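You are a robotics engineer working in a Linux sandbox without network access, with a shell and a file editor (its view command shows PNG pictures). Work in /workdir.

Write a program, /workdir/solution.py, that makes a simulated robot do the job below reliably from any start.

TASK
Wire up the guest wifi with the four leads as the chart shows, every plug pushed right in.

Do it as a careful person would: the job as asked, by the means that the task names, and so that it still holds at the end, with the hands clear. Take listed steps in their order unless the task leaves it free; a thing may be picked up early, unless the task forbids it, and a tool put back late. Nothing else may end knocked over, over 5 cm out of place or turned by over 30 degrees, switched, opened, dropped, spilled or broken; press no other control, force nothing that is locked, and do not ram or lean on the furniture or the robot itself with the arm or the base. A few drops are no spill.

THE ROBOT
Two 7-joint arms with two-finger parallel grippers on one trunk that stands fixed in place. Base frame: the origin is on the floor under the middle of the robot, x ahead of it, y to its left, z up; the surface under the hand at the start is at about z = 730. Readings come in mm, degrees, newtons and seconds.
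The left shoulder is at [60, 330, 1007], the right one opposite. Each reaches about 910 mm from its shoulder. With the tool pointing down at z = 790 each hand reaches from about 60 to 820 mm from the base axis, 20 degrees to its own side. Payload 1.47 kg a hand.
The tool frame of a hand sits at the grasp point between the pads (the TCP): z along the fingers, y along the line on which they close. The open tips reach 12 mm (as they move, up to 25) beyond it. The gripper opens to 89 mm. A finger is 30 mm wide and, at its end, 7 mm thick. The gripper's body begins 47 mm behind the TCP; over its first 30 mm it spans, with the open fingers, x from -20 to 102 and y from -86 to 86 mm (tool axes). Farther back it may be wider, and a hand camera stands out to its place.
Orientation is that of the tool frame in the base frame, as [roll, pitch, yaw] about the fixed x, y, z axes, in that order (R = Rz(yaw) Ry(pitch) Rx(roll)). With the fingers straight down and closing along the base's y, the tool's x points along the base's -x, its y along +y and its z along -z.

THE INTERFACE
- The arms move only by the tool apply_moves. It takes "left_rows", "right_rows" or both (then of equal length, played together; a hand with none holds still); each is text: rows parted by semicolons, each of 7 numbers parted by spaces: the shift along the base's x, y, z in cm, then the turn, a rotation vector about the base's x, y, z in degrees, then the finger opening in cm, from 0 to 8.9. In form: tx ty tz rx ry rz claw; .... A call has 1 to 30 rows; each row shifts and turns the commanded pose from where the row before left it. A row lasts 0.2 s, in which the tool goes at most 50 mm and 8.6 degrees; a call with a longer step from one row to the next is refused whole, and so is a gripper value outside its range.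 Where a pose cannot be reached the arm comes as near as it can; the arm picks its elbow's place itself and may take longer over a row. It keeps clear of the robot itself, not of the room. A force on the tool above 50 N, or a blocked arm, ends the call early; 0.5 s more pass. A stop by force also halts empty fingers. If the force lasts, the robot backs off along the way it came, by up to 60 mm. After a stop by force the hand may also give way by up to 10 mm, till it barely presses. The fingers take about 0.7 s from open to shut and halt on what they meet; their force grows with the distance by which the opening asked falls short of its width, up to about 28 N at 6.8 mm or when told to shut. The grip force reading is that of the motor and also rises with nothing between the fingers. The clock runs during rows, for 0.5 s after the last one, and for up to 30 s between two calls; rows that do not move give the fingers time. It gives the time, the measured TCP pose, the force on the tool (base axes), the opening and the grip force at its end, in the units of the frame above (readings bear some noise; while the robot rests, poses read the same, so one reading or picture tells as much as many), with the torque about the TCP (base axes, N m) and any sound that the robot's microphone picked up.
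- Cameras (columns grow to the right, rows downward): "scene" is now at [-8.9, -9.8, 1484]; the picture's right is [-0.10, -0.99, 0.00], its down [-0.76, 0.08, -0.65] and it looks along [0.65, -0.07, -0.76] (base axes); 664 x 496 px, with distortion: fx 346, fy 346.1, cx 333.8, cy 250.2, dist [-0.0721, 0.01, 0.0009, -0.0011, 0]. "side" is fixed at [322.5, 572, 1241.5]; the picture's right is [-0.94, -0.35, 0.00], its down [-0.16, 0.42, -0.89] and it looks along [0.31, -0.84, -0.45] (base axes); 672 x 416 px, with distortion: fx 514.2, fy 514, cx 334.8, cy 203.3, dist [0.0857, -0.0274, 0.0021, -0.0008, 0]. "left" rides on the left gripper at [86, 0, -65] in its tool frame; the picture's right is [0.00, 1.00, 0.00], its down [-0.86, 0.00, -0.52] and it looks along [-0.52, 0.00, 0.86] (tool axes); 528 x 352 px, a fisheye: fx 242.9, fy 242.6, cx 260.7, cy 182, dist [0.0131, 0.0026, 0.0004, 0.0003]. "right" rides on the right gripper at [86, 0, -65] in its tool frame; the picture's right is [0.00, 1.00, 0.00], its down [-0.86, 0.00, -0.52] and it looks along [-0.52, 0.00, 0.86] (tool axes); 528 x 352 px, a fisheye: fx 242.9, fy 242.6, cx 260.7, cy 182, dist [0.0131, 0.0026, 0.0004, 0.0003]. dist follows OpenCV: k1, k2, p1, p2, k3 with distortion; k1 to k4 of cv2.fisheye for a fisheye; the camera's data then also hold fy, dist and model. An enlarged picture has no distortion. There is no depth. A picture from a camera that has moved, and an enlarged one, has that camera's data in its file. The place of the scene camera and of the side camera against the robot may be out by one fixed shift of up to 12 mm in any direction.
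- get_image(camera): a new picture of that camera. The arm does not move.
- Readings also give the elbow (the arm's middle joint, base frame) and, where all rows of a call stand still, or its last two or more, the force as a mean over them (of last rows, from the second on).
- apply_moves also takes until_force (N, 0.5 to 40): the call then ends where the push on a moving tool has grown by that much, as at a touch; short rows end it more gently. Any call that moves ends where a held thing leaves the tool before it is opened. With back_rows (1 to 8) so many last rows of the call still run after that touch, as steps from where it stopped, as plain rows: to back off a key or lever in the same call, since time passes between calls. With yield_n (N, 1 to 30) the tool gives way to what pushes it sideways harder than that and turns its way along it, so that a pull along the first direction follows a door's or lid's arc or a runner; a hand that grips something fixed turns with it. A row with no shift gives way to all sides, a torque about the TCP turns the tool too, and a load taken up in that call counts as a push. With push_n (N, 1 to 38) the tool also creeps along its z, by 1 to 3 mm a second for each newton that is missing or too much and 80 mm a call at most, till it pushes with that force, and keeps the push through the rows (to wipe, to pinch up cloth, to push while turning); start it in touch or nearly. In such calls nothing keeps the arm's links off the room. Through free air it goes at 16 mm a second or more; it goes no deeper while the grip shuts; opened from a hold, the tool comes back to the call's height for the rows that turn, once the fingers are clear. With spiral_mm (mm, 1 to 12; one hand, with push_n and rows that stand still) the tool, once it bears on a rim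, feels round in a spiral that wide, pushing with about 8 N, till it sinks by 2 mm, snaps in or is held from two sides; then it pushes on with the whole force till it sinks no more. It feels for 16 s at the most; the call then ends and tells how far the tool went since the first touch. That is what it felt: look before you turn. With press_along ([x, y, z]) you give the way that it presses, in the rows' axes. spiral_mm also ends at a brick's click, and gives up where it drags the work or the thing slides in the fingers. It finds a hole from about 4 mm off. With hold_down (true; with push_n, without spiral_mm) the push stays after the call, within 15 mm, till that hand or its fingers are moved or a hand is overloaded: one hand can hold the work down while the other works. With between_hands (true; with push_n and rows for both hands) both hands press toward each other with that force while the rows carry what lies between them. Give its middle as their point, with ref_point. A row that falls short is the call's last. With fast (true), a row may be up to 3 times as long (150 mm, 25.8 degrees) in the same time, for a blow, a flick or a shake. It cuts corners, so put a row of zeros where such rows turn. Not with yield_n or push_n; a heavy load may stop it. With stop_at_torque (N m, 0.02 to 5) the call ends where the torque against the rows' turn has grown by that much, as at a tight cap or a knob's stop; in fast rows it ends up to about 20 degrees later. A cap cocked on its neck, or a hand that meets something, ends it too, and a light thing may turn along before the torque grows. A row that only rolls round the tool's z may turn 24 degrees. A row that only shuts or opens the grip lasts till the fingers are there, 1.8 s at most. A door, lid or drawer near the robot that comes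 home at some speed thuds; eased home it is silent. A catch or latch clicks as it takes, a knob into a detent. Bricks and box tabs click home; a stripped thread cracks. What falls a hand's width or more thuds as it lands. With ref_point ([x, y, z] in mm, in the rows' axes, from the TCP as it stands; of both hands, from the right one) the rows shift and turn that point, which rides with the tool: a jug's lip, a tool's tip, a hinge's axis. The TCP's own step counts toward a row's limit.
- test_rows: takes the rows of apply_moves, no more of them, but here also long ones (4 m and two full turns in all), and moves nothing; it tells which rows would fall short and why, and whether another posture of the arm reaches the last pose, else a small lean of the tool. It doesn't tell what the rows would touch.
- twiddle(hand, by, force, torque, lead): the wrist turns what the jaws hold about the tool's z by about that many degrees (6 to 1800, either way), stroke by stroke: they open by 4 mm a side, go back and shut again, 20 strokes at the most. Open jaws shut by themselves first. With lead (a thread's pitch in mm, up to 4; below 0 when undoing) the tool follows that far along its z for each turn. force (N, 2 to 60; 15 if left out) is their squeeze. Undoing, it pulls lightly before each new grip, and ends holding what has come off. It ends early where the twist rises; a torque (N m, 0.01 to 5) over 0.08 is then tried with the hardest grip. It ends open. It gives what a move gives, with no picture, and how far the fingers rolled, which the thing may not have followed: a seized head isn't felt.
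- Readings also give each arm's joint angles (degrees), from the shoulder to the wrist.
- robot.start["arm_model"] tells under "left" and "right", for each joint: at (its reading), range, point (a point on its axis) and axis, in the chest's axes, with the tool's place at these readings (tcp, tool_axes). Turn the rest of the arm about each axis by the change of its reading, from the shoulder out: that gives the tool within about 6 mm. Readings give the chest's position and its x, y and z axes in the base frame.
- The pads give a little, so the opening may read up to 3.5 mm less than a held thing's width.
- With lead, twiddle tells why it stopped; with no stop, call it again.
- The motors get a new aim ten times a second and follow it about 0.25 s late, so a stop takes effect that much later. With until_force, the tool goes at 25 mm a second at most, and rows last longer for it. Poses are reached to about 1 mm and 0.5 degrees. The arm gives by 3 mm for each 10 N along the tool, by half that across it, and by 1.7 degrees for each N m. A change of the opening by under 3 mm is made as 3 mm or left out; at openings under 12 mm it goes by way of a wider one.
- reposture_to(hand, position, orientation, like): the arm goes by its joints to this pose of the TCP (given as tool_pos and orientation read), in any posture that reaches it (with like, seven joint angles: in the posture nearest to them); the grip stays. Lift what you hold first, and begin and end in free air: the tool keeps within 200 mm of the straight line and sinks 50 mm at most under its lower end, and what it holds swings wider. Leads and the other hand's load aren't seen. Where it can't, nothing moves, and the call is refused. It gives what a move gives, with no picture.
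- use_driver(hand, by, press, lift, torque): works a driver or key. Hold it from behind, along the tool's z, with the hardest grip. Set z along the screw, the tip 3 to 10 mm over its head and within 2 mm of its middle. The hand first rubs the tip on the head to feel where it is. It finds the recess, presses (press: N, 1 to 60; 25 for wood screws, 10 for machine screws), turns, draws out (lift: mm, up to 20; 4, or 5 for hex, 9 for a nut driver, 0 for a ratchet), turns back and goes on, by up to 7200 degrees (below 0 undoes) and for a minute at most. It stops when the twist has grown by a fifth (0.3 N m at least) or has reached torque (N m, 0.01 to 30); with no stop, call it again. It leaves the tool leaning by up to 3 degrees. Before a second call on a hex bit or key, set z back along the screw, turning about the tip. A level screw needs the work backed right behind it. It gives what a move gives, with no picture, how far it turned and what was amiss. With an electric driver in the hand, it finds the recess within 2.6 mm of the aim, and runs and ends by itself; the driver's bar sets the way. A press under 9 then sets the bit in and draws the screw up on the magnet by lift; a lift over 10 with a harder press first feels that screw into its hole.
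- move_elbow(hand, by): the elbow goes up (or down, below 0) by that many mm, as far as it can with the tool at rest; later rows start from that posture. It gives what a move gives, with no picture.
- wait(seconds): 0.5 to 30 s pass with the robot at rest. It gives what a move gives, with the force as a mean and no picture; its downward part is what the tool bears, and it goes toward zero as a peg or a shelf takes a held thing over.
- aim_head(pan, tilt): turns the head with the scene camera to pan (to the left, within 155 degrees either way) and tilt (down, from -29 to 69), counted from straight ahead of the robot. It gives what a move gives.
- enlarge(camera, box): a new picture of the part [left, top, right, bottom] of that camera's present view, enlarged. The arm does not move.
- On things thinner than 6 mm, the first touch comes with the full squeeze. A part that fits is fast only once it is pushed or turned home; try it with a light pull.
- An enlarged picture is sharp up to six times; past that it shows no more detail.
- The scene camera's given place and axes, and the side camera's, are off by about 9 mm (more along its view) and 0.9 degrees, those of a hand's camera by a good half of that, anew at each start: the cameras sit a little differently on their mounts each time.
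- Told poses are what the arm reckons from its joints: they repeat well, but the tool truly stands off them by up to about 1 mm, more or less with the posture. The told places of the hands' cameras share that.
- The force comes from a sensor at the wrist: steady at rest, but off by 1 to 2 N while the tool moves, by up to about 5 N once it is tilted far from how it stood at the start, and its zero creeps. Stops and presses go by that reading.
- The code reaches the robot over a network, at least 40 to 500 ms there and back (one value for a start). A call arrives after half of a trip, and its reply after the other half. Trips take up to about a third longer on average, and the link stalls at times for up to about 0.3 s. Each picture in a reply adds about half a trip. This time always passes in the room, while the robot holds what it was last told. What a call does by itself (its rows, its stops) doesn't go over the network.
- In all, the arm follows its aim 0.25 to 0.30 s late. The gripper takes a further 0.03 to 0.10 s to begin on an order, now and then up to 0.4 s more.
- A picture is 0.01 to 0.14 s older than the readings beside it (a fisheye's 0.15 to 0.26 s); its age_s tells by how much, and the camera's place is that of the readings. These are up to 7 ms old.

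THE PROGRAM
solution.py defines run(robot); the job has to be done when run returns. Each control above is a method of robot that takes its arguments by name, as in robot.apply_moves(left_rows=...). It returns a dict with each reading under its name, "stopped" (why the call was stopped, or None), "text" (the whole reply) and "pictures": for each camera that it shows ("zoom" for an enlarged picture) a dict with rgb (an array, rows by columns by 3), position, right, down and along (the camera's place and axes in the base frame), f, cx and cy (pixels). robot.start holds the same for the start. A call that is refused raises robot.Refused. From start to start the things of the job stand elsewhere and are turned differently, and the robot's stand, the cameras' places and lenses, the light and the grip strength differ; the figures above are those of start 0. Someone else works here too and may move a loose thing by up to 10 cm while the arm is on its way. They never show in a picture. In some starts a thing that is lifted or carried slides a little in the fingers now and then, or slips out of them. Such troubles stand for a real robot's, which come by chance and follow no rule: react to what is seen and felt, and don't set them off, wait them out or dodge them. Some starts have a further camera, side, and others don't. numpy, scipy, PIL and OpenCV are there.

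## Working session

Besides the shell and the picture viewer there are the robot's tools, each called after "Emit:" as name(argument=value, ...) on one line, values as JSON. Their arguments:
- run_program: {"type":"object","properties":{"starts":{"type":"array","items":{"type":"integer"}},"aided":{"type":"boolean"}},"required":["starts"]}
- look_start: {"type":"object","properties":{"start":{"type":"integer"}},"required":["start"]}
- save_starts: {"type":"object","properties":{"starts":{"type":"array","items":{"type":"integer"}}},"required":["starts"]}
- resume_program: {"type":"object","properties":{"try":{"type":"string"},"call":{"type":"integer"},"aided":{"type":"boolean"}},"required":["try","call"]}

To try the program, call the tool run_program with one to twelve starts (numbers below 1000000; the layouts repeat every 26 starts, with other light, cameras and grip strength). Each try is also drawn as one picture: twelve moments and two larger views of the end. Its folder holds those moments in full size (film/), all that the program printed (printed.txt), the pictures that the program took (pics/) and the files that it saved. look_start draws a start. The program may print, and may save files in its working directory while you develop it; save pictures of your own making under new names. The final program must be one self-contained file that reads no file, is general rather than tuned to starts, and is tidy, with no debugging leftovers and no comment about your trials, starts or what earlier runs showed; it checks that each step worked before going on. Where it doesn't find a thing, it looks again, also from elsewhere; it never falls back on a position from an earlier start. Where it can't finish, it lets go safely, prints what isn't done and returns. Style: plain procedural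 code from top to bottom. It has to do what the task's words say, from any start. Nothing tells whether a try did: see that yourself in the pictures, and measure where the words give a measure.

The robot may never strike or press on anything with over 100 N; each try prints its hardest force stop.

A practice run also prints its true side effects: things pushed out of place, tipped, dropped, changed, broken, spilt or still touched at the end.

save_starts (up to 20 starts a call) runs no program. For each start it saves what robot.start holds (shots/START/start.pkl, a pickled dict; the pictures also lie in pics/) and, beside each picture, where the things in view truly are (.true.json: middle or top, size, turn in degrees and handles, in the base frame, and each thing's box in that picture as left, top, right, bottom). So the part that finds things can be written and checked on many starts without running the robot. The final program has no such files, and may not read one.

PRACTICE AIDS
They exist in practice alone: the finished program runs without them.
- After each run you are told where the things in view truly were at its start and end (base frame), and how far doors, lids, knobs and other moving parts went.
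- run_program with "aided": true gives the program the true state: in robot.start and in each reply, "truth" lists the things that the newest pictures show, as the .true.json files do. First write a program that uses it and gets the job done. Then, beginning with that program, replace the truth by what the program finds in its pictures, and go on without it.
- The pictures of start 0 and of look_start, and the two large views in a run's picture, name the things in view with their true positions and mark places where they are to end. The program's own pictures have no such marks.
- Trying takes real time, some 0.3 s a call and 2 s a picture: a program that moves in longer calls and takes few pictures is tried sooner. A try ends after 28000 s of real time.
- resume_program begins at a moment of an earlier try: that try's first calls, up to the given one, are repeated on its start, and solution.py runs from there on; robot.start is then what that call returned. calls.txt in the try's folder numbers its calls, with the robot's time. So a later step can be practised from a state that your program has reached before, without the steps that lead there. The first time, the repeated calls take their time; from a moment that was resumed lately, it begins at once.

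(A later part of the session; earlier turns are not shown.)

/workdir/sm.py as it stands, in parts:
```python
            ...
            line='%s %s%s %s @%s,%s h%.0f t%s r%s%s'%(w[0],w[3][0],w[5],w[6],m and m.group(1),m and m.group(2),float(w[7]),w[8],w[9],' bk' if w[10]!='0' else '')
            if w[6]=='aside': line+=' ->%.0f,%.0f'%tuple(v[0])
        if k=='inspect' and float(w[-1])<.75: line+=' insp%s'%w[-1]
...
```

Emit:
run_program(starts=[0,1,2,4,5,7,10,15,22,24], aided=true)

```text
start 0: the program ran to its end; ended at 930 s after 525 calls; force stops 0; side effects: none; picture: runs/016_start0/film.png
truly, at the start (base frame, mm): blue lead middle [458.0, -95.0, 733.0]; blue network plug middle [423.0, 53.0, 737.0], turned 20.0 degrees; blue network plug middle [460.0, -247.0, 737.0], turned 176.0 degrees; black lead middle [568.0, -149.0, 733.0]; black round plug middle [547.0, -4.0, 737.0], turned 3.0 degrees; black round plug middle [582.0, -295.0, 737.0], turned -179.0 degrees; white lead middle [649.0, -83.0, 735.0]; white usb plug middle [608.0, 58.0, 737.0], turned 14.0 degrees; white small usb plug middle [675.0, -225.0, 737.0], turned -176.0 degrees; yellow lead middle [631.0, -108.0, 733.0]; yellow network plug middle [657.0, 121.0, 737.0], turned 9.0 degrees; yellow network plug middle [588.0, -336.0, 737.0], turned 172.0 degrees; short pale slat middle [640.0, 261.0, 740.0], turned -1.0 degrees; short red slat middle [650.0, 307.0, 740.0], turned 0.0 degrees; short pale slat middle [645.0, 353.0, 740.0], turned 1.0 degrees
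truly, at the end (base frame, mm): blue lead middle [619.0, 96.0, 763.0]; blue network plug middle [702.0, 132.0, 775.0], turned -90.0 degrees; blue network plug middle [702.0, 54.0, 776.0], turned -90.0 degrees; black lead middle [621.0, -93.0, 765.0]; black round plug middle [701.0, -65.0, 776.0], turned -90.0 degrees; black round plug middle [700.0, -128.0, 775.0], turned -90.0 degrees; white lead middle [626.0, -235.0, 756.0]; white usb plug middle [700.0, -206.0, 776.0], turned -90.0 degrees; white small usb plug middle [698.0, -276.0, 776.0], turned -85.0 degrees; yellow lead middle [606.0, -171.0, 751.0]; yellow network plug middle [702.0, -25.0, 776.0], turned -90.0 degrees; yellow network plug middle [702.0, -318.0, 776.0], turned -90.0 degrees; short red slat middle [528.0, 470.0, 740.0], turned -90.0 degrees; short pale slat middle [645.0, 353.0, 740.0], turned 1.0 degrees; pot stand frame middle [650.0, 490.0, 740.0], turned -90.0 degrees; short red slat middle [650.0, 307.0, 740.0], turned 0.0 degrees
seated [0, 1, 3, 4, 5, 7, 8, 9] 16 []

start 1: the program ran to its end; ended at 1085 s after 509 calls; force stops 0; side effects: none; picture: runs/016_start1/film.png
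truly, at the start (base frame, mm): blue lead middle [496.0, -37.0, 733.0]; blue network plug middle [488.0, 116.0, 737.0], turned 3.0 degrees; blue network plug middle [503.0, -191.0, 737.0], turned -174.0 degrees; black lead middle [548.0, 35.0, 733.0]; black round plug middle [588.0, 176.0, 737.0], turned -20.0 degrees; black round plug middle [520.0, -109.0, 737.0], turned 173.0 degrees; white lead middle [601.0, -81.0, 733.0]; white usb plug middle [602.0, 66.0, 737.0], turned -1.0 degrees; white small usb plug middle [598.0, -226.0, 737.0], turned 179.0 degrees; yellow lead middle [662.0, 27.0, 733.0]; yellow network plug middle [652.0, 260.0, 737.0], turned 2.0 degrees; yellow network plug middle [669.0, -207.0, 737.0], turned -178.0 degrees; short pale slat middle [640.0, 311.0, 740.0], turned -1.0 degrees; short red slat middle [650.0, 357.0, 740.0], turned 0.0 degrees
truly, at the end (base frame, mm): blue lead middle [619.0, 146.0, 765.0]; blue network plug middle [703.0, 182.0, 776.0], turned -90.0 degrees; blue network plug middle [703.0, 105.0, 776.0], turned -90.0 degrees; black lead middle [621.0, -43.0, 766.0]; black round plug middle [701.0, -15.0, 776.0], turned -90.0 degrees; black round plug middle [701.0, -78.0, 776.0], turned -90.0 degrees; white lead middle [621.0, -187.0, 766.0]; white usb plug middle [700.0, -156.0, 776.0], turned -90.0 degrees; white small usb plug middle [699.0, -224.0, 776.0], turned -90.0 degrees; yellow lead middle [606.0, -121.0, 751.0]; yellow network plug middle [703.0, 25.0, 776.0], turned -90.0 degrees; yellow network plug middle [702.0, -268.0, 776.0], turned -90.0 degrees; short red slat middle [528.0, 520.0, 740.0], turned -90.0 degrees; short pale slat middle [645.0, 403.0, 740.0], turned 1.0 degrees; short red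 slat middle [650.0, 357.0, 740.0], turned 0.0 degrees; short pale slat middle [640.0, 311.0, 740.0], turned -1.0 degrees
seated [0, 1, 3, 4, 5, 7, 8, 9] 16 []

start 2: the program ran to its end; ended at 967 s after 505 calls; force stops 0; side effects: none; picture: runs/016_start2/film.png
truly, at the start (base frame, mm): blue lead middle [584.0, 61.0, 733.0]; blue network plug middle [574.0, 214.0, 737.0], turned 3.0 degrees; blue network plug middle [592.0, -93.0, 737.0], turned -177.0 degrees; black lead middle [531.0, -91.0, 733.0]; black round plug middle [549.0, 55.0, 737.0], turned -7.0 degrees; black round plug middle [511.0, -236.0, 737.0], turned 173.0 degrees; white lead middle [613.0, -128.0, 733.0]; white usb plug middle [614.0, 19.0, 737.0], turned -1.0 degrees; white small usb plug middle [609.0, -273.0, 737.0], turned 179.0 degrees; yellow lead middle [656.0, -45.0, 733.0]; yellow network plug middle [644.0, 189.0, 737.0], turned 2.0 degrees; yellow network plug middle [664.0, -278.0, 737.0], turned -178.0 degrees
truly, at the end (base frame, mm): blue lead middle [619.0, 146.0, 765.0]; blue network plug middle [703.0, 182.0, 776.0], turned -90.0 degrees; blue network plug middle [703.0, 104.0, 776.0], turned -90.0 degrees; black lead middle [621.0, -43.0, 766.0]; black round plug middle [701.0, -15.0, 776.0], turned -90.0 degrees; black round plug middle [701.0, -78.0, 776.0], turned -90.0 degrees; white lead middle [621.0, -187.0, 766.0]; white usb plug middle [700.0, -156.0, 776.0], turned -90.0 degrees; white small usb plug middle [699.0, -224.0, 776.0], turned -90.0 degrees; yellow lead middle [606.0, -121.0, 752.0]; yellow network plug middle [702.0, 25.0, 777.0], turned -90.0 degrees; yellow network plug middle [702.0, -268.0, 776.0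], turned -90.0 degrees; short red slat middle [528.0, 520.0, 740.0], turned -90.0 degrees; short pale slat middle [645.0, 403.0, 740.0], turned 1.0 degrees; short red slat middle [650.0, 357.0, 740.0], turned 0.0 degrees; short pale slat middle [640.0, 311.0, 740.0], turned -1.0 degrees
seated [0, 1, 3, 4, 5, 7, 8, 9] 15 []

start 4: the program ran to its end; ended at 943 s after 546 calls; force stops 0; side effects: none; picture: runs/016_start4/film.png
truly, at the start (base frame, mm): blue lead middle [518.0, 99.0, 733.0]; blue network plug middle [551.0, 249.0, 737.0], turned -13.0 degrees; blue network plug middle [482.0, -50.0, 737.0], turned 167.0 degrees; black lead middle [558.0, -21.0, 733.0]; black round plug middle [589.0, 123.0, 737.0], turned -13.0 degrees; black round plug middle [524.0, -163.0, 737.0], turned 167.0 degrees; white lead middle [593.0, -123.0, 733.0]; white usb plug middle [577.0, 21.0, 739.0], turned 11.0 degrees; white small usb plug middle [587.0, -268.0, 737.0], turned 174.0 degrees; yellow lead middle [622.0, 19.0, 733.0]; yellow network plug middle [596.0, 251.0, 737.0], turned 6.0 degrees; yellow network plug middle [643.0, -214.0, 737.0], turned -174.0 degrees
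truly, at the end (base frame, mm): blue lead middle [618.0, 142.0, 765.0]; blue network plug middle [703.0, 182.0, 776.0], turned -90.0 degrees; blue network plug middle [703.0, 105.0, 776.0], turned -90.0 degrees; black lead middle [621.0, -43.0, 766.0]; black round plug middle [701.0, -15.0, 776.0], turned -90.0 degrees; black round plug middle [701.0, -78.0, 776.0], turned -90.0 degrees; white lead middle [621.0, -187.0, 766.0]; white usb plug middle [700.0, -156.0, 776.0], turned -90.0 degrees; white small usb plug middle [699.0, -224.0, 776.0], turned -90.0 degrees; yellow lead middle [606.0, -121.0, 751.0]; yellow network plug middle [702.0, 25.0, 776.0], turned -90.0 degrees; yellow network plug middle [702.0, -268.0, 776.0], turned -90.0 degrees; short red slat middle [528.0, 520.0, 740.0], turned -90.0 degrees; short pale slat middle [645.0, 403.0, 740.0], turned 1.0 degrees; short red slat middle [650.0, 357.0, 740.0], turned 0.0 degrees; short pale slat middle [640.0, 311.0, 740.0], turned -1.0 degrees
seated [0, 1, 3, 4, 5, 7, 8, 9] 15 []

start 5: the program ran to its end; ended at 992 s after 523 calls; force stops 0; side effects: none; picture: runs/016_start5/film.png
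truly, at the start (base frame, mm): blue lead middle [483.0, -11.0, 733.0]; blue network plug middle [474.0, 142.0, 737.0], turned 3.0 degrees; blue network plug middle [489.0, -164.0, 737.0], turned -177.0 degrees; black lead middle [557.0, -134.0, 733.0]; black round plug middle [577.0, 11.0, 737.0], turned -3.0 degrees; black round plug middle [520.0, -275.0, 737.0], turned 166.0 degrees; white lead middle [549.0, -248.0, 735.0]; white usb plug middle [522.0, -105.0, 737.0], turned 16.0 degrees; white small usb plug middle [541.0, -391.0, 737.0], turned 170.0 degrees; yellow lead middle [608.0, -122.0, 733.0]; yellow network plug middle [584.0, 110.0, 737.0], turned 9.0 degrees; yellow network plug middle [626.0, -355.0, 737.0], turned -175.0 degrees; short pale slat middle [590.0, 211.0, 740.0], turned -1.0 degrees; short red slat middle [600.0, 257.0, 740.0], turned 0.0 degrees
truly, at the end (base frame, mm): blue lead middle [569.0, 46.0, 765.0]; blue network plug middle [653.0, 82.0, 776.0], turned -90.0 degrees; blue network plug middle [652.0, 5.0, 776.0], turned -90.0 degrees; black lead middle [570.0, -143.0, 766.0]; black round plug middle [651.0, -115.0, 776.0], turned -90.0 degrees; black round plug middle [651.0, -178.0, 776.0], turned -90.0 degrees; white lead middle [571.0, -287.0, 767.0]; white usb plug middle [650.0, -256.0, 776.0], turned -90.0 degrees; white small usb plug middle [649.0, -324.0, 776.0], turned -90.0 degrees; yellow lead middle [556.0, -222.0, 751.0]; yellow network plug middle [652.0, -75.0, 776.0], turned -90.0 degrees; yellow network plug middle [652.0, -368.0, 776.0], turned -90.0 degrees; short red slat middle [478.0, 420.0, 740.0], turned -90.0 degrees; pot stand frame middle [600.0, 440.0, 740.0], turned -90.0 degrees; short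 pale slat middle [595.0, 303.0, 740.0], turned 1.0 degrees; short red slat middle [600.0, 257.0, 740.0], turned 0.0 degrees
seated [0, 1, 3, 4, 5, 7, 8, 9] 16 []

start 7: the program ran to its end; ended at 862 s after 500 calls; force stops 0; side effects: none; picture: runs/016_start7/film.png
truly, at the start (base frame, mm): blue lead middle [473.0, 127.0, 734.0]; blue network plug middle [446.0, 279.0, 737.0], turned 9.0 degrees; blue network plug middle [498.0, -24.0, 737.0], turned -169.0 degrees; black lead middle [479.0, -4.0, 733.0]; black round plug middle [503.0, 141.0, 737.0], turned -10.0 degrees; black round plug middle [453.0, -148.0, 737.0], turned 170.0 degrees; white lead middle [554.0, -93.0, 737.0]; white usb plug middle [569.0, 49.0, 738.0], turned 46.0 degrees; white small usb plug middle [595.0, -228.0, 738.0], turned -161.0 degrees; yellow lead middle [570.0, -67.0, 733.0]; yellow network plug middle [607.0, 164.0, 737.0], turned -9.0 degrees; yellow network plug middle [531.0, -297.0, 737.0], turned 174.0 degrees; short pale slat middle [590.0, 311.0, 740.0], turned -1.0 degrees
truly, at the end (base frame, mm): blue lead middle [569.0, 146.0, 765.0]; blue network plug middle [653.0, 182.0, 776.0], turned -90.0 degrees; blue network plug middle [653.0, 105.0, 776.0], turned -90.0 degrees; black lead middle [571.0, -43.0, 766.0]; black round plug middle [651.0, -15.0, 776.0], turned -90.0 degrees; black round plug middle [651.0, -78.0, 776.0], turned -90.0 degrees; white lead middle [571.0, -187.0, 766.0]; white usb plug middle [650.0, -156.0, 776.0], turned -90.0 degrees; white small usb plug middle [649.0, -225.0, 776.0], turned -90.0 degrees; yellow lead middle [556.0, -122.0, 750.0]; yellow network plug middle [652.0, 25.0, 775.0],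 turned -90.0 degrees; yellow network plug middle [652.0, -268.0, 776.0], turned -90.0 degrees; short red slat middle [478.0, 520.0, 740.0], turned -90.0 degrees; short pale slat middle [595.0, 403.0, 740.0], turned 1.0 degrees; short red slat middle [600.0, 357.0, 740.0], turned 0.0 degrees; short pale slat middle [590.0, 311.0, 740.0], turned -1.0 degrees
seated [0, 1, 3, 4, 5, 7, 8, 9] 15 []

start 10: the program ran to its end; ended at 827 s after 487 calls; force stops 0; side effects: none; picture: runs/016_start10/film.png
truly, at the start (base frame, mm): blue lead middle [526.0, -17.0, 735.0]; blue network plug middle [497.0, 133.0, 737.0], turned 9.0 degrees; blue network plug middle [546.0, -169.0, 737.0], turned -176.0 degrees; black lead middle [561.0, -5.0, 733.0]; black round plug middle [589.0, 136.0, 737.0], turned -1.0 degrees; black round plug middle [487.0, -129.0, 737.0], turned 142.0 degrees; white lead middle [571.0, -158.0, 733.0]; white usb plug middle [610.0, -17.0, 737.0], turned -14.0 degrees; white small usb plug middle [527.0, -297.0, 737.0], turned 163.0 degrees; yellow lead middle [620.0, -61.0, 733.0]; yellow network plug middle [653.0, 170.0, 737.0], turned -9.0 degrees; yellow network plug middle [576.0, -290.0, 737.0], turned 171.0 degrees
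truly, at the end (base frame, mm): blue lead middle [618.0, 96.0, 766.0]; blue network plug middle [703.0, 132.0, 776.0], turned -90.0 degrees; blue network plug middle [702.0, 54.0, 776.0], turned -90.0 degrees; black lead middle [621.0, -93.0, 766.0]; black round plug middle [701.0, -65.0, 776.0], turned -90.0 degrees; black round plug middle [701.0, -128.0, 776.0], turned -90.0 degrees; white lead middle [621.0, -237.0, 766.0]; white usb plug middle [700.0, -206.0, 776.0], turned -90.0 degrees; white small usb plug middle [699.0, -274.0, 776.0], turned -90.0 degrees; yellow lead middle [606.0, -171.0, 751.0]; yellow network plug middle [702.0, -25.0, 776.0], turned -90.0 degrees; yellow network plug middle [702.0, -318.0, 776.0], turned -90.0 degrees; short red slat middle [528.0, 470.0, 740.0], turned -90.0 degrees; short pale slat middle [645.0, 353.0, 740.0], turned 1.0 degrees; pot stand frame middle [650.0, 490.0, 740.0], turned -90.0 degrees; short red slat middle [650.0, 307.0, 740.0], turned 0.0 degrees
seated [0, 1, 3, 4, 5, 7, 8, 9] 14 []

start 15: the program ran to its end; ended at 843 s after 472 calls; force stops 0; side effects: none; picture: runs/016_start15/film.png
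truly, at the start (base frame, mm): blue lead middle [510.0, -40.0, 733.0]; blue network plug middle [529.0, 112.0, 737.0], turned -8.0 degrees; blue network plug middle [488.0, -192.0, 737.0], turned 172.0 degrees; black lead middle [564.0, -48.0, 733.0]; black round plug middle [563.0, 98.0, 737.0], turned 0.0 degrees; black round plug middle [561.0, -195.0, 737.0], turned 180.0 degrees; white lead middle [615.0, 26.0, 735.0]; white usb plug middle [620.0, 173.0, 737.0], turned -1.0 degrees; white small usb plug middle [605.0, -119.0, 737.0], turned 178.0 degrees; yellow lead middle [614.0, 45.0, 733.0]; yellow network plug middle [570.0, 273.0, 737.0], turned 5.0 degrees; yellow network plug middle [653.0, -183.0, 737.0], turned -178.0 degrees; short pale slat middle [640.0, 361.0, 740.0], turned -1.0 degrees; short red slat middle [650.0, 407.0, 740.0], turned 0.0 degrees
truly, at the end (base frame, mm): blue lead middle [619.0, 196.0, 765.0]; blue network plug middle [702.0, 232.0, 776.0], turned -90.0 degrees; blue network plug middle [702.0, 155.0, 776.0], turned -90.0 degrees; black lead middle [620.0, 2.0, 767.0]; black round plug middle [701.0, 35.0, 776.0], turned -90.0 degrees; black round plug middle [701.0, -28.0, 776.0], turned -90.0 degrees; white lead middle [621.0, -137.0, 766.0]; white usb plug middle [700.0, -106.0, 776.0], turned -90.0 degrees; white small usb plug middle [699.0, -174.0, 776.0], turned -90.0 degrees; yellow lead middle [606.0, -71.0, 751.0]; yellow network plug middle [702.0, 75.0, 776.0], turned -90.0 degrees; yellow network plug middle [702.0, -218.0, 776.0], turned -90.0 degrees; short red slat middle [528.0, 570.0, 740.0], turned -90.0 degrees; short pale slat middle [640.0, 361.0, 740.0], turned -1.0 degrees; short red slat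 middle [650.0, 407.0, 740.0], turned 0.0 degrees; short pale slat middle [645.0, 453.0, 740.0], turned 1.0 degrees
seated [0, 1, 3, 4, 5, 7, 8, 9] 14 []

start 22: the program ran to its end; ended at 1073 s after 638 calls; force stops 0; side effects: none; picture: runs/016_start22/film.png
truly, at the start (base frame, mm): blue lead middle [559.0, 37.0, 733.0]; blue network plug middle [617.0, 179.0, 737.0], turned -25.0 degrees; blue network plug middle [518.0, -111.0, 737.0], turned 170.0 degrees; black lead middle [563.0, -1.0, 735.0]; black round plug middle [551.0, 145.0, 737.0], turned 0.0 degrees; black round plug middle [576.0, -147.0, 737.0], turned -178.0 degrees; white lead middle [595.0, -186.0, 733.0]; white usb plug middle [618.0, -41.0, 737.0], turned -9.0 degrees; white small usb plug middle [570.0, -329.0, 737.0], turned 171.0 degrees; yellow lead middle [665.0, -63.0, 733.0]; yellow network plug middle [666.0, 171.0, 737.0], turned -1.0 degrees; yellow network plug middle [660.0, -296.0, 737.0], turned 179.0 degrees; short pale slat middle [640.0, 261.0, 740.0], turned -1.0 degrees; short red slat middle [650.0, 307.0, 740.0], turned 0.0 degrees; short pale slat middle [645.0, 353.0, 740.0], turned 1.0 degrees; short red slat middle [528.0, 470.0, 740.0], turned -90.0 degrees
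truly, at the end (base frame, mm): blue lead middle [619.0, 95.0, 763.0]; blue network plug middle [702.0, 131.0, 775.0], turned -90.0 degrees; blue network plug middle [702.0, 54.0, 776.0], turned -90.0 degrees; black lead middle [621.0, -93.0, 766.0]; black round plug middle [701.0, -65.0, 776.0], turned -90.0 degrees; black round plug middle [701.0, -128.0, 776.0], turned -90.0 degrees; white lead middle [621.0, -237.0, 766.0]; white usb plug middle [700.0, -206.0, 776.0], turned -90.0 degrees; white small usb plug middle [699.0, -274.0, 776.0], turned -90.0 degrees; yellow lead middle [606.0, -171.0, 751.0]; yellow network plug middle [702.0, -25.0, 776.0], turned -90.0 degrees; yellow network plug middle [702.0, -318.0, 776.0], turned -90.0 degrees; short red slat middle [528.0, 470.0, 740.0], turned -90.0 degrees; short pale slat middle [645.0, 353.0, 740.0], turned 1.0 degrees; pot stand frame middle [650.0, 490.0, 740.0], turned -90.0 degrees; short red slat middle [650.0, 307.0, 740.0], turned 0.0 degrees
seated [0, 1, 3, 4, 5, 7, 8, 9] 22 []

start 24: the program ran to its end; ended at 1045 s after 622 calls; force stops 0; side effects: none; picture: runs/016_start24/film.png
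truly, at the start (base frame, mm): blue lead middle [495.0, -134.0, 733.0]; blue network plug middle [465.0, 17.0, 737.0], turned 11.0 degrees; blue network plug middle [522.0, -285.0, 737.0], turned -169.0 degrees; black lead middle [652.0, -94.0, 735.0]; black round plug middle [678.0, 50.0, 737.0], turned -9.0 degrees; black round plug middle [628.0, -239.0, 737.0], turned 176.0 degrees; white lead middle [556.0, -37.0, 733.0]; white usb plug middle [570.0, 109.0, 737.0], turned -6.0 degrees; white small usb plug middle [538.0, -181.0, 737.0], turned 174.0 degrees; yellow lead middle [654.0, -78.0, 733.0]; yellow network plug middle [632.0, 152.0, 737.0], turned -4.0 degrees; yellow network plug middle [675.0, -309.0, 737.0], turned 179.0 degrees; short pale slat middle [640.0, 261.0, 740.0], turned -1.0 degrees; short red slat middle [650.0, 307.0, 740.0], turned 0.0 degrees; short pale slat middle [645.0, 353.0, 740.0], turned 1.0 degrees
truly, at the end (base frame, mm): blue lead middle [618.0, 93.0, 765.0]; blue network plug middle [702.0, 132.0, 776.0], turned -90.0 degrees; blue network plug middle [702.0, 55.0, 776.0], turned -90.0 degrees; black lead middle [621.0, -93.0, 766.0]; black round plug middle [701.0, -65.0, 776.0], turned -90.0 degrees; black round plug middle [701.0, -128.0, 776.0], turned -90.0 degrees; white lead middle [621.0, -238.0, 764.0]; white usb plug middle [700.0, -206.0, 775.0], turned -90.0 degrees; white small usb plug middle [699.0, -275.0, 775.0], turned -89.0 degrees; yellow lead middle [606.0, -172.0, 751.0]; yellow network plug middle [702.0, -25.0, 776.0], turned -90.0 degrees; yellow network plug middle [702.0, -318.0, 776.0], turned -90.0 degrees; short red slat middle [528.0, 470.0, 740.0], turned -90.0 degrees; short pale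 slat middle [645.0, 353.0, 740.0], turned 1.0 degrees; pot stand frame middle [650.0, 490.0, 740.0], turned -90.0 degrees; short red slat middle [650.0, 307.0, 740.0], turned 0.0 degrees
seated [0, 1, 3, 4, 5, 7, 8, 9] 22 []
```

```bash
cd /workdir && cp -r src src_v3 && sed -i "s/if w\[6\]=='aside'/if w[6]!='insert'/" sm.py && python3 sm.py 016 0,7,22,24,4 | cut -c1-170
```

```text
== runs/016_start0
28 r0 aside @290,144 h110 t0 r0 ->310,280 T-1 c16.0 dn0
50 r1 aside @264,-19 h-82 t0 r0 ->310,-19 insp0.71 T-1 c16.0 dn0
72 r4 aside @167,89 h93 t0 r0 ->265,144 insp0.72 T-1 c16.0 dn0
94 r5 aside @153,-127 h-64 t0 r0 ->265,-150 insp0.62 T-1 c16.0 dn1
115 r7 aside @106,151 h103 t0 r-12 ->220,59 insp0.31 T-2 c17.3 dn0
137 r8 aside @28,-163 h-225 t15 r20 bk ->220,-235 insp0.69 T-2 c17.3 dn1
159 r7 aside @235,-79 h77 t0 r0 ->220,59 insp0.39 T-1 c16.0 dn0
180 r8 aside @190,-202 h-25 t0 r0 ->220,-235 insp0.65 T-1 c16.0 dn1
202 r9 insert @125,-241 h-91 t10 r0 T-1 c16.0 ih(0.4 3 -0) ih(0.1 3 -1) in(0.7,-0.4 d15)
242 r3 insert @66,163 h74 t10 r0 insp0.74 T-2 c16.0 ih(1.3 3 -0) ih(1.8 3 -1) in(0.8,0.3 d13)
280 r8 insert @221,-230 h-61 t10 r0 insp0.57 T-1 c16.7 c16.4 ih(-0.0 2 -7) ih(-0.2 -0 6) in(0.8,0.5 d9)
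324 r7 insert @191,19 h121 t10 r0 insp0.34 T-1 c16.0 ih(0.7 2 5) ih(1.5 1 0) in(0.0,-0.2 d9)
360 r5 insert @265,-150 h-89 t10 r0 insp0.53 T-1 c16.0 ih(0.5 5 -1) ih(0.1 4 -1) in(0.8,-0.6 d11)
402 r4 insert @243,120 h131 t10 r0 insp0.63 T-1 c16.0 ih(0.8 4 -2) ih(1.1 4 -2) in(-0.0,-0.5 d10)
443 l1 insert @308,-18 h-91 t10 r0 insp0.57 T0 c16.0 ih(0.4 3 -1) ih(1.1 4 3) in(0.4,0.1 d13)
483 l0 insert @276,276 h141 t10 r0 T0 c16.0 ih(0.7 3 0) ih(-0.3 4 -1) in(0.8,-0.1 d14)
  last 519 919 SURVEY 16 ()
== runs/016_start4
28 l1 aside @231,-5 h-103 t0 r0 ->310,-19 insp0.68 T-0 c16.1 dn0
49 l0 aside @175,254 h64 t0 r0 ->310,280 T-0 c16.1 dn0
71 r5 aside @190,-119 h-103 t0 r0 ->265,-150 insp0.42 T0 c16.1 dn0
93 l4 tug @142,116 h62 t0 r0 ->235,28 T-1 c3.1
113 r4 aside @203,81 h53 t0 r0 ->265,144 insp0.65 T0 c16.1 dn1
135 r8 aside @127,-225 h-96 t0 r0 ->220,-235 insp0.56 T0 c16.1 dn0
157 r7 aside @135,47 h68 t0 r0 ->220,59 insp0.26 T1 c16.1 dn0
179 r9 insert @71,-168 h-83 t10 r0 insp0.73 T0 c16.1 ih(1.0 -4 12) ih(-0.1 4 10) rim(0.9,-0.9 d0) rim(-0.2,2.1 d0) in(-1.5,-0.9 d13)
238 l3 insert @116,167 h80 t18 r0 T-1 c16.1 ih(0.7 5 -2) ih(-0.2 6 -1) rim(-0.1,-0.4 d1) rim(-0.0,2.0 d1) rim(-0.5,-2.9 d1) in(1.8,-0.6 d14)
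305 r8 insert @220,-232 h-91 t10 r0 insp0.50 T0 c16.1 ih(1.7 0 -1) ih(0.9 0 5) in(-1.5,-0.3 d6)
344 r7 insert @203,8 h108 t10 r0 insp0.35 T0 c16.1 ih(-3.8 0 -14) ih(-6.8 -7 14) in(-0.6,0.8 d11)
384 r5 insert @280,-147 h-92 t10 r0 insp0.40 T0 c16.1 ih(1.4 2 6) ih(0.6 3 -2) in(-0.8,-0.2 d10)
423 r4 insert @243,120 h133 t18 r0 T1 c16.1 ih(0.1 1 2) ih(-0.8 -5 20) in(-0.1,0.8 d12)
462 l0 insert @306,277 h89 t10 r0 T-0 c16.1 ih(0.4 5 2) ih(0.5 4 -1) in(2.1,-0.9 d13)
503 l1 insert @256,71 h-132 t10 r0 insp0.60 T-0 c16.1 ih(-0.3 6 8) ih(-0.1 8 -5) in(2.3,-0.0 d14)
  last 540 933 SURVEY 15 ()
== runs/016_start7
28 l1 aside @166,21 h-80 t0 r0 ->310,-19 T4 c16.0 dn1
48 l0 aside @220,271 h71 t0 r0 ->310,280 T0 c16.0 dn0
69 r5 aside @211,-103 h-103 t0 r0 ->265,-150 insp0.45 T1 c16.0 dn1
90 l4 aside @175,124 h71 t0 r0 ->265,144 insp0.49 T0 c16.0 dn0
110 r8 aside @67,-186 h-60 t0 r12 ->220,-235 insp0.18 T1 c14.0 dn0
131 r7 aside @105,32 h62 t0 r0 ->220,59 insp0.49 T4 c14.0 dn0
153 r9 insert @133,-251 h-90 t10 r0 T1 c16.0 ih(0.7 5 -4) ih(1.1 4 -1) in(0.9,0.2 d12)
193 l3 insert @66,162 h73 t10 r0 insp0.71 T0 c16.0 ih(0.2 5 -1) ih(0.1 4 1) in(1.1,0.0 d14)
237 r8 tumble @218,-235 h-87 t0 r-25 ->220,-235 insp0.21 T0 c16.4 dn2 hooked [0.0 -0.4 0.2]
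263 r8 insert @219,-235 h-86 t10 r0 insp0.54 T1 c16.0 ih(1.0 2 -2) ih(1.6 2 -6) in(0.9,0.7 d6)
303 r7 insert @216,0 h118 t10 r0 insp0.33 T1 c16.0 ih(0.3 2 -0) ih(0.9 2 -5) in(1.0,-0.7 d9)
341 r5 insert @267,-150 h-90 t10 r0 insp0.46 T1 c16.0 ih(0.5 4 5) ih(1.2 4 -2) in(2.0,0.6 d9)
378 r4 insert @245,118 h130 t10 r0 T1 c16.0 ih(0.6 4 -2) ih(0.7 3 -1) in(1.8,-0.1 d10)
419 l1 insert @308,-24 h-91 t10 r0 insp0.68 T-0 c16.0 ih(0.5 4 -1) ih(0.1 5 -1) in(0.9,-0.5 d14)
457 l0 insert @279,271 h143 t10 r0 T0 c16.0 ih(0.4 4 0) ih(-0.1 4 -0) in(1.5,-0.3 d15)
  last 494 852 SURVEY 15 ()
== runs/016_start22
28 r5 aside @138,-54 h-88 t0 r0 ->310,-150 insp0.67 T0 c16.0 dn0
50 l4 aside @191,118 h64 t0 r0 ->310,144 insp0.28 T0 c16.0 dn-0
71 l1 aside @194,-17 h-99 t0 r0 ->265,-19 insp0.72 T0 c16.0 dn0
93 l0 aside @109,243 h60 t0 r0 ->265,280 T0 c16.0 dn0
115 r8 aside @142,-238 h-100 t0 r0 ->220,-235 insp0.63 T0 c16.0 dn0
135 r7 aside @100,33 h65 t0 r0 ->220,59 insp0.26 T0 c16.0 dn-0
156 l3 aside @49,262 h88 t0 r-20 ->120,224 insp0.73 T-0 c18.0 dn0
178 r9 aside @54,-223 h-91 t0 r12 ->120,-235 T-0 c17.5 NOTCARRIED
198 l3 aside @119,224 h102 t0 r0 ->120,224 T1 c16.0 dn0
220 l3 aside @119,225 h99 t0 r0 ->120,224 T0 c16.0 dn0
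242 l3 tug @119,224 h96 t0 r0 ->154,125 T0 c3.2
262 r9 tug @51,-242 h-55 t15 r0 ->128,-6 T0 c2.0
282 l3 aside @173,234 h84 t0 r0 ->120,224 T0 c16.0 dn0
302 r9 aside @47,-220 h-59 t0 r20 ->120,-235 T-0 c18.0 dn0
324 r9 insert @119,-235 h-84 t10 r0 insp0.73 T0 c16.0 ih(0.5 3 -1) ih(0.7 2 0) in(-1.4,-0.4 d13)
364 r3 insert @123,165 h83 t18 r0 T-0 c16.0 ih(0.9 1 1) ih(0.8 3 -0) in(-0.5,0.0 d14)
404 r8 insert @218,-234 h-90 t10 r0 insp0.56 T0 c16.0 ih(0.6 1 -2) ih(1.1 2 -6) in(-1.6,0.0 d6)
441 r7 insert @201,7 h107 t10 r0 insp0.34 T-0 c16.0 ih(0.6 1 -0) ih(0.8 2 1) in(-1.2,-0.0 d10)
478 l1 insert @266,-26 h-91 t10 r0 insp0.70 T0 c16.0 ih(-0.0 1 -1) ih(0.3 3 -2) in(-1.1,-0.4 d13)
517 l0 insert @256,302 h132 t10 r0 T0 c16.0 ih(-0.1 2 0) ih(1.1 2 3) in(-0.5,-0.2 d13)
556 r5 insert @308,-152 h-88 t10 r0 insp0.41 T0 c16.0 ih(0.9 4 -2) ih(1.2 4 2) in(-1.0,0.3 d10)
595 r4 insert @262,93 h141 t10 r0 insp0.58 T0 c16.0 ih(0.5 4 -2) ih(0.4 4 -1) in(-0.9,-0.5 d11)
  last 632 1062 SURVEY 22 ()
== runs/016_start24
28 l0 aside @248,108 h100 t0 r0 ->310,280 T0 c16.0 dn0
48 r1 aside @232,-12 h-75 t0 r0 ->310,-19 insp0.69 T0 c16.0 dn1
70 r8 aside @175,-89 h-95 t0 r0 ->265,-235 insp0.73 T0 c16.0 dn1
91 r7 aside @179,44 h66 t0 r0 ->265,59 insp0.33 T0 c16.0 dn1
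112 r5 aside @86,-145 h-102 t0 r0 ->220,-150 insp0.54 T0 c16.0 dn0
134 r4 aside @57,92 h53 t15 r0 ->220,144 insp0.56 T3 c16.0 dn-0
156 l3 aside @83,242 h87 t0 r0 ->120,224 insp0.72 T0 c16.0 dn0
177 r9 aside @38,-224 h-85 t0 r20 ->120,-235 insp0.71 T-0 c17.7 NOTCARRIED
197 l3 aside @121,225 h102 t0 r0 ->120,224 T0 c16.0 dn1
217 l3 aside @121,225 h100 t0 r0 ->120,224 BLOCKED
229 r3 tug @121,225 h99 t0 r-12 ->152,127 T-0 c0.9
247 r9 tug @37,-226 h-72 t0 r12 ->117,30 T-0 c0.0
265 r5 insert @224,-149 h-92 t10 r0 insp0.51 T0 c16.0 ih(-0.5 4 6) ih(-0.3 4 -1) in(-0.1,-0.1 d11)
305 r9 aside @37,-226 h-85 t0 r20 ->220,-235 insp0.73 T-1 c17.7 dn0
327 l3 aside @121,212 h86 t0 r0 ->220,224 insp0.73 T0 c16.0 dn1
347 r4 insert @223,137 h115 t10 r0 insp0.68 T-0 c16.0 ih(-0.3 4 -1) ih(-1.3 4 -2) in(0.3,-0.7 d12)
386 r9 insert @219,-231 h-103 t10 r0 T0 c16.0 ih(-0.2 3 -1) ih(-0.4 3 -0) in(-0.2,0.1 d14)
426 r3 insert @211,145 h96 t18 r0 T0 c16.0 ih(0.7 1 0) ih(-0.6 4 11) in(0.9,-0.2 d13)
464 r8 insert @262,-236 h-94 t10 r0 insp0.60 T0 c16.0 ih(0.3 1 -1) ih(0.3 1 4) in(-0.4,-0.7 d6)
501 r7 insert @231,-12 h121 t10 r0 insp0.36 T0 c16.0 ih(-0.3 1 6) ih(0.5 1 4) in(0.0,-0.5 d10)
542 l0 insert @309,283 h91 t10 r0 insp0.74 T-0 c16.0 ih(0.2 3 -2) ih(0.8 2 0) in(0.8,-0.2 d13)
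581 l1 insert @257,70 h-132 t10 r0 insp0.67 T-0 c16.0 ih(0.3 2 -1) ih(0.7 3 -1) in(0.6,-0.0 d13)
  last 616 1035 SURVEY 22 ()
```

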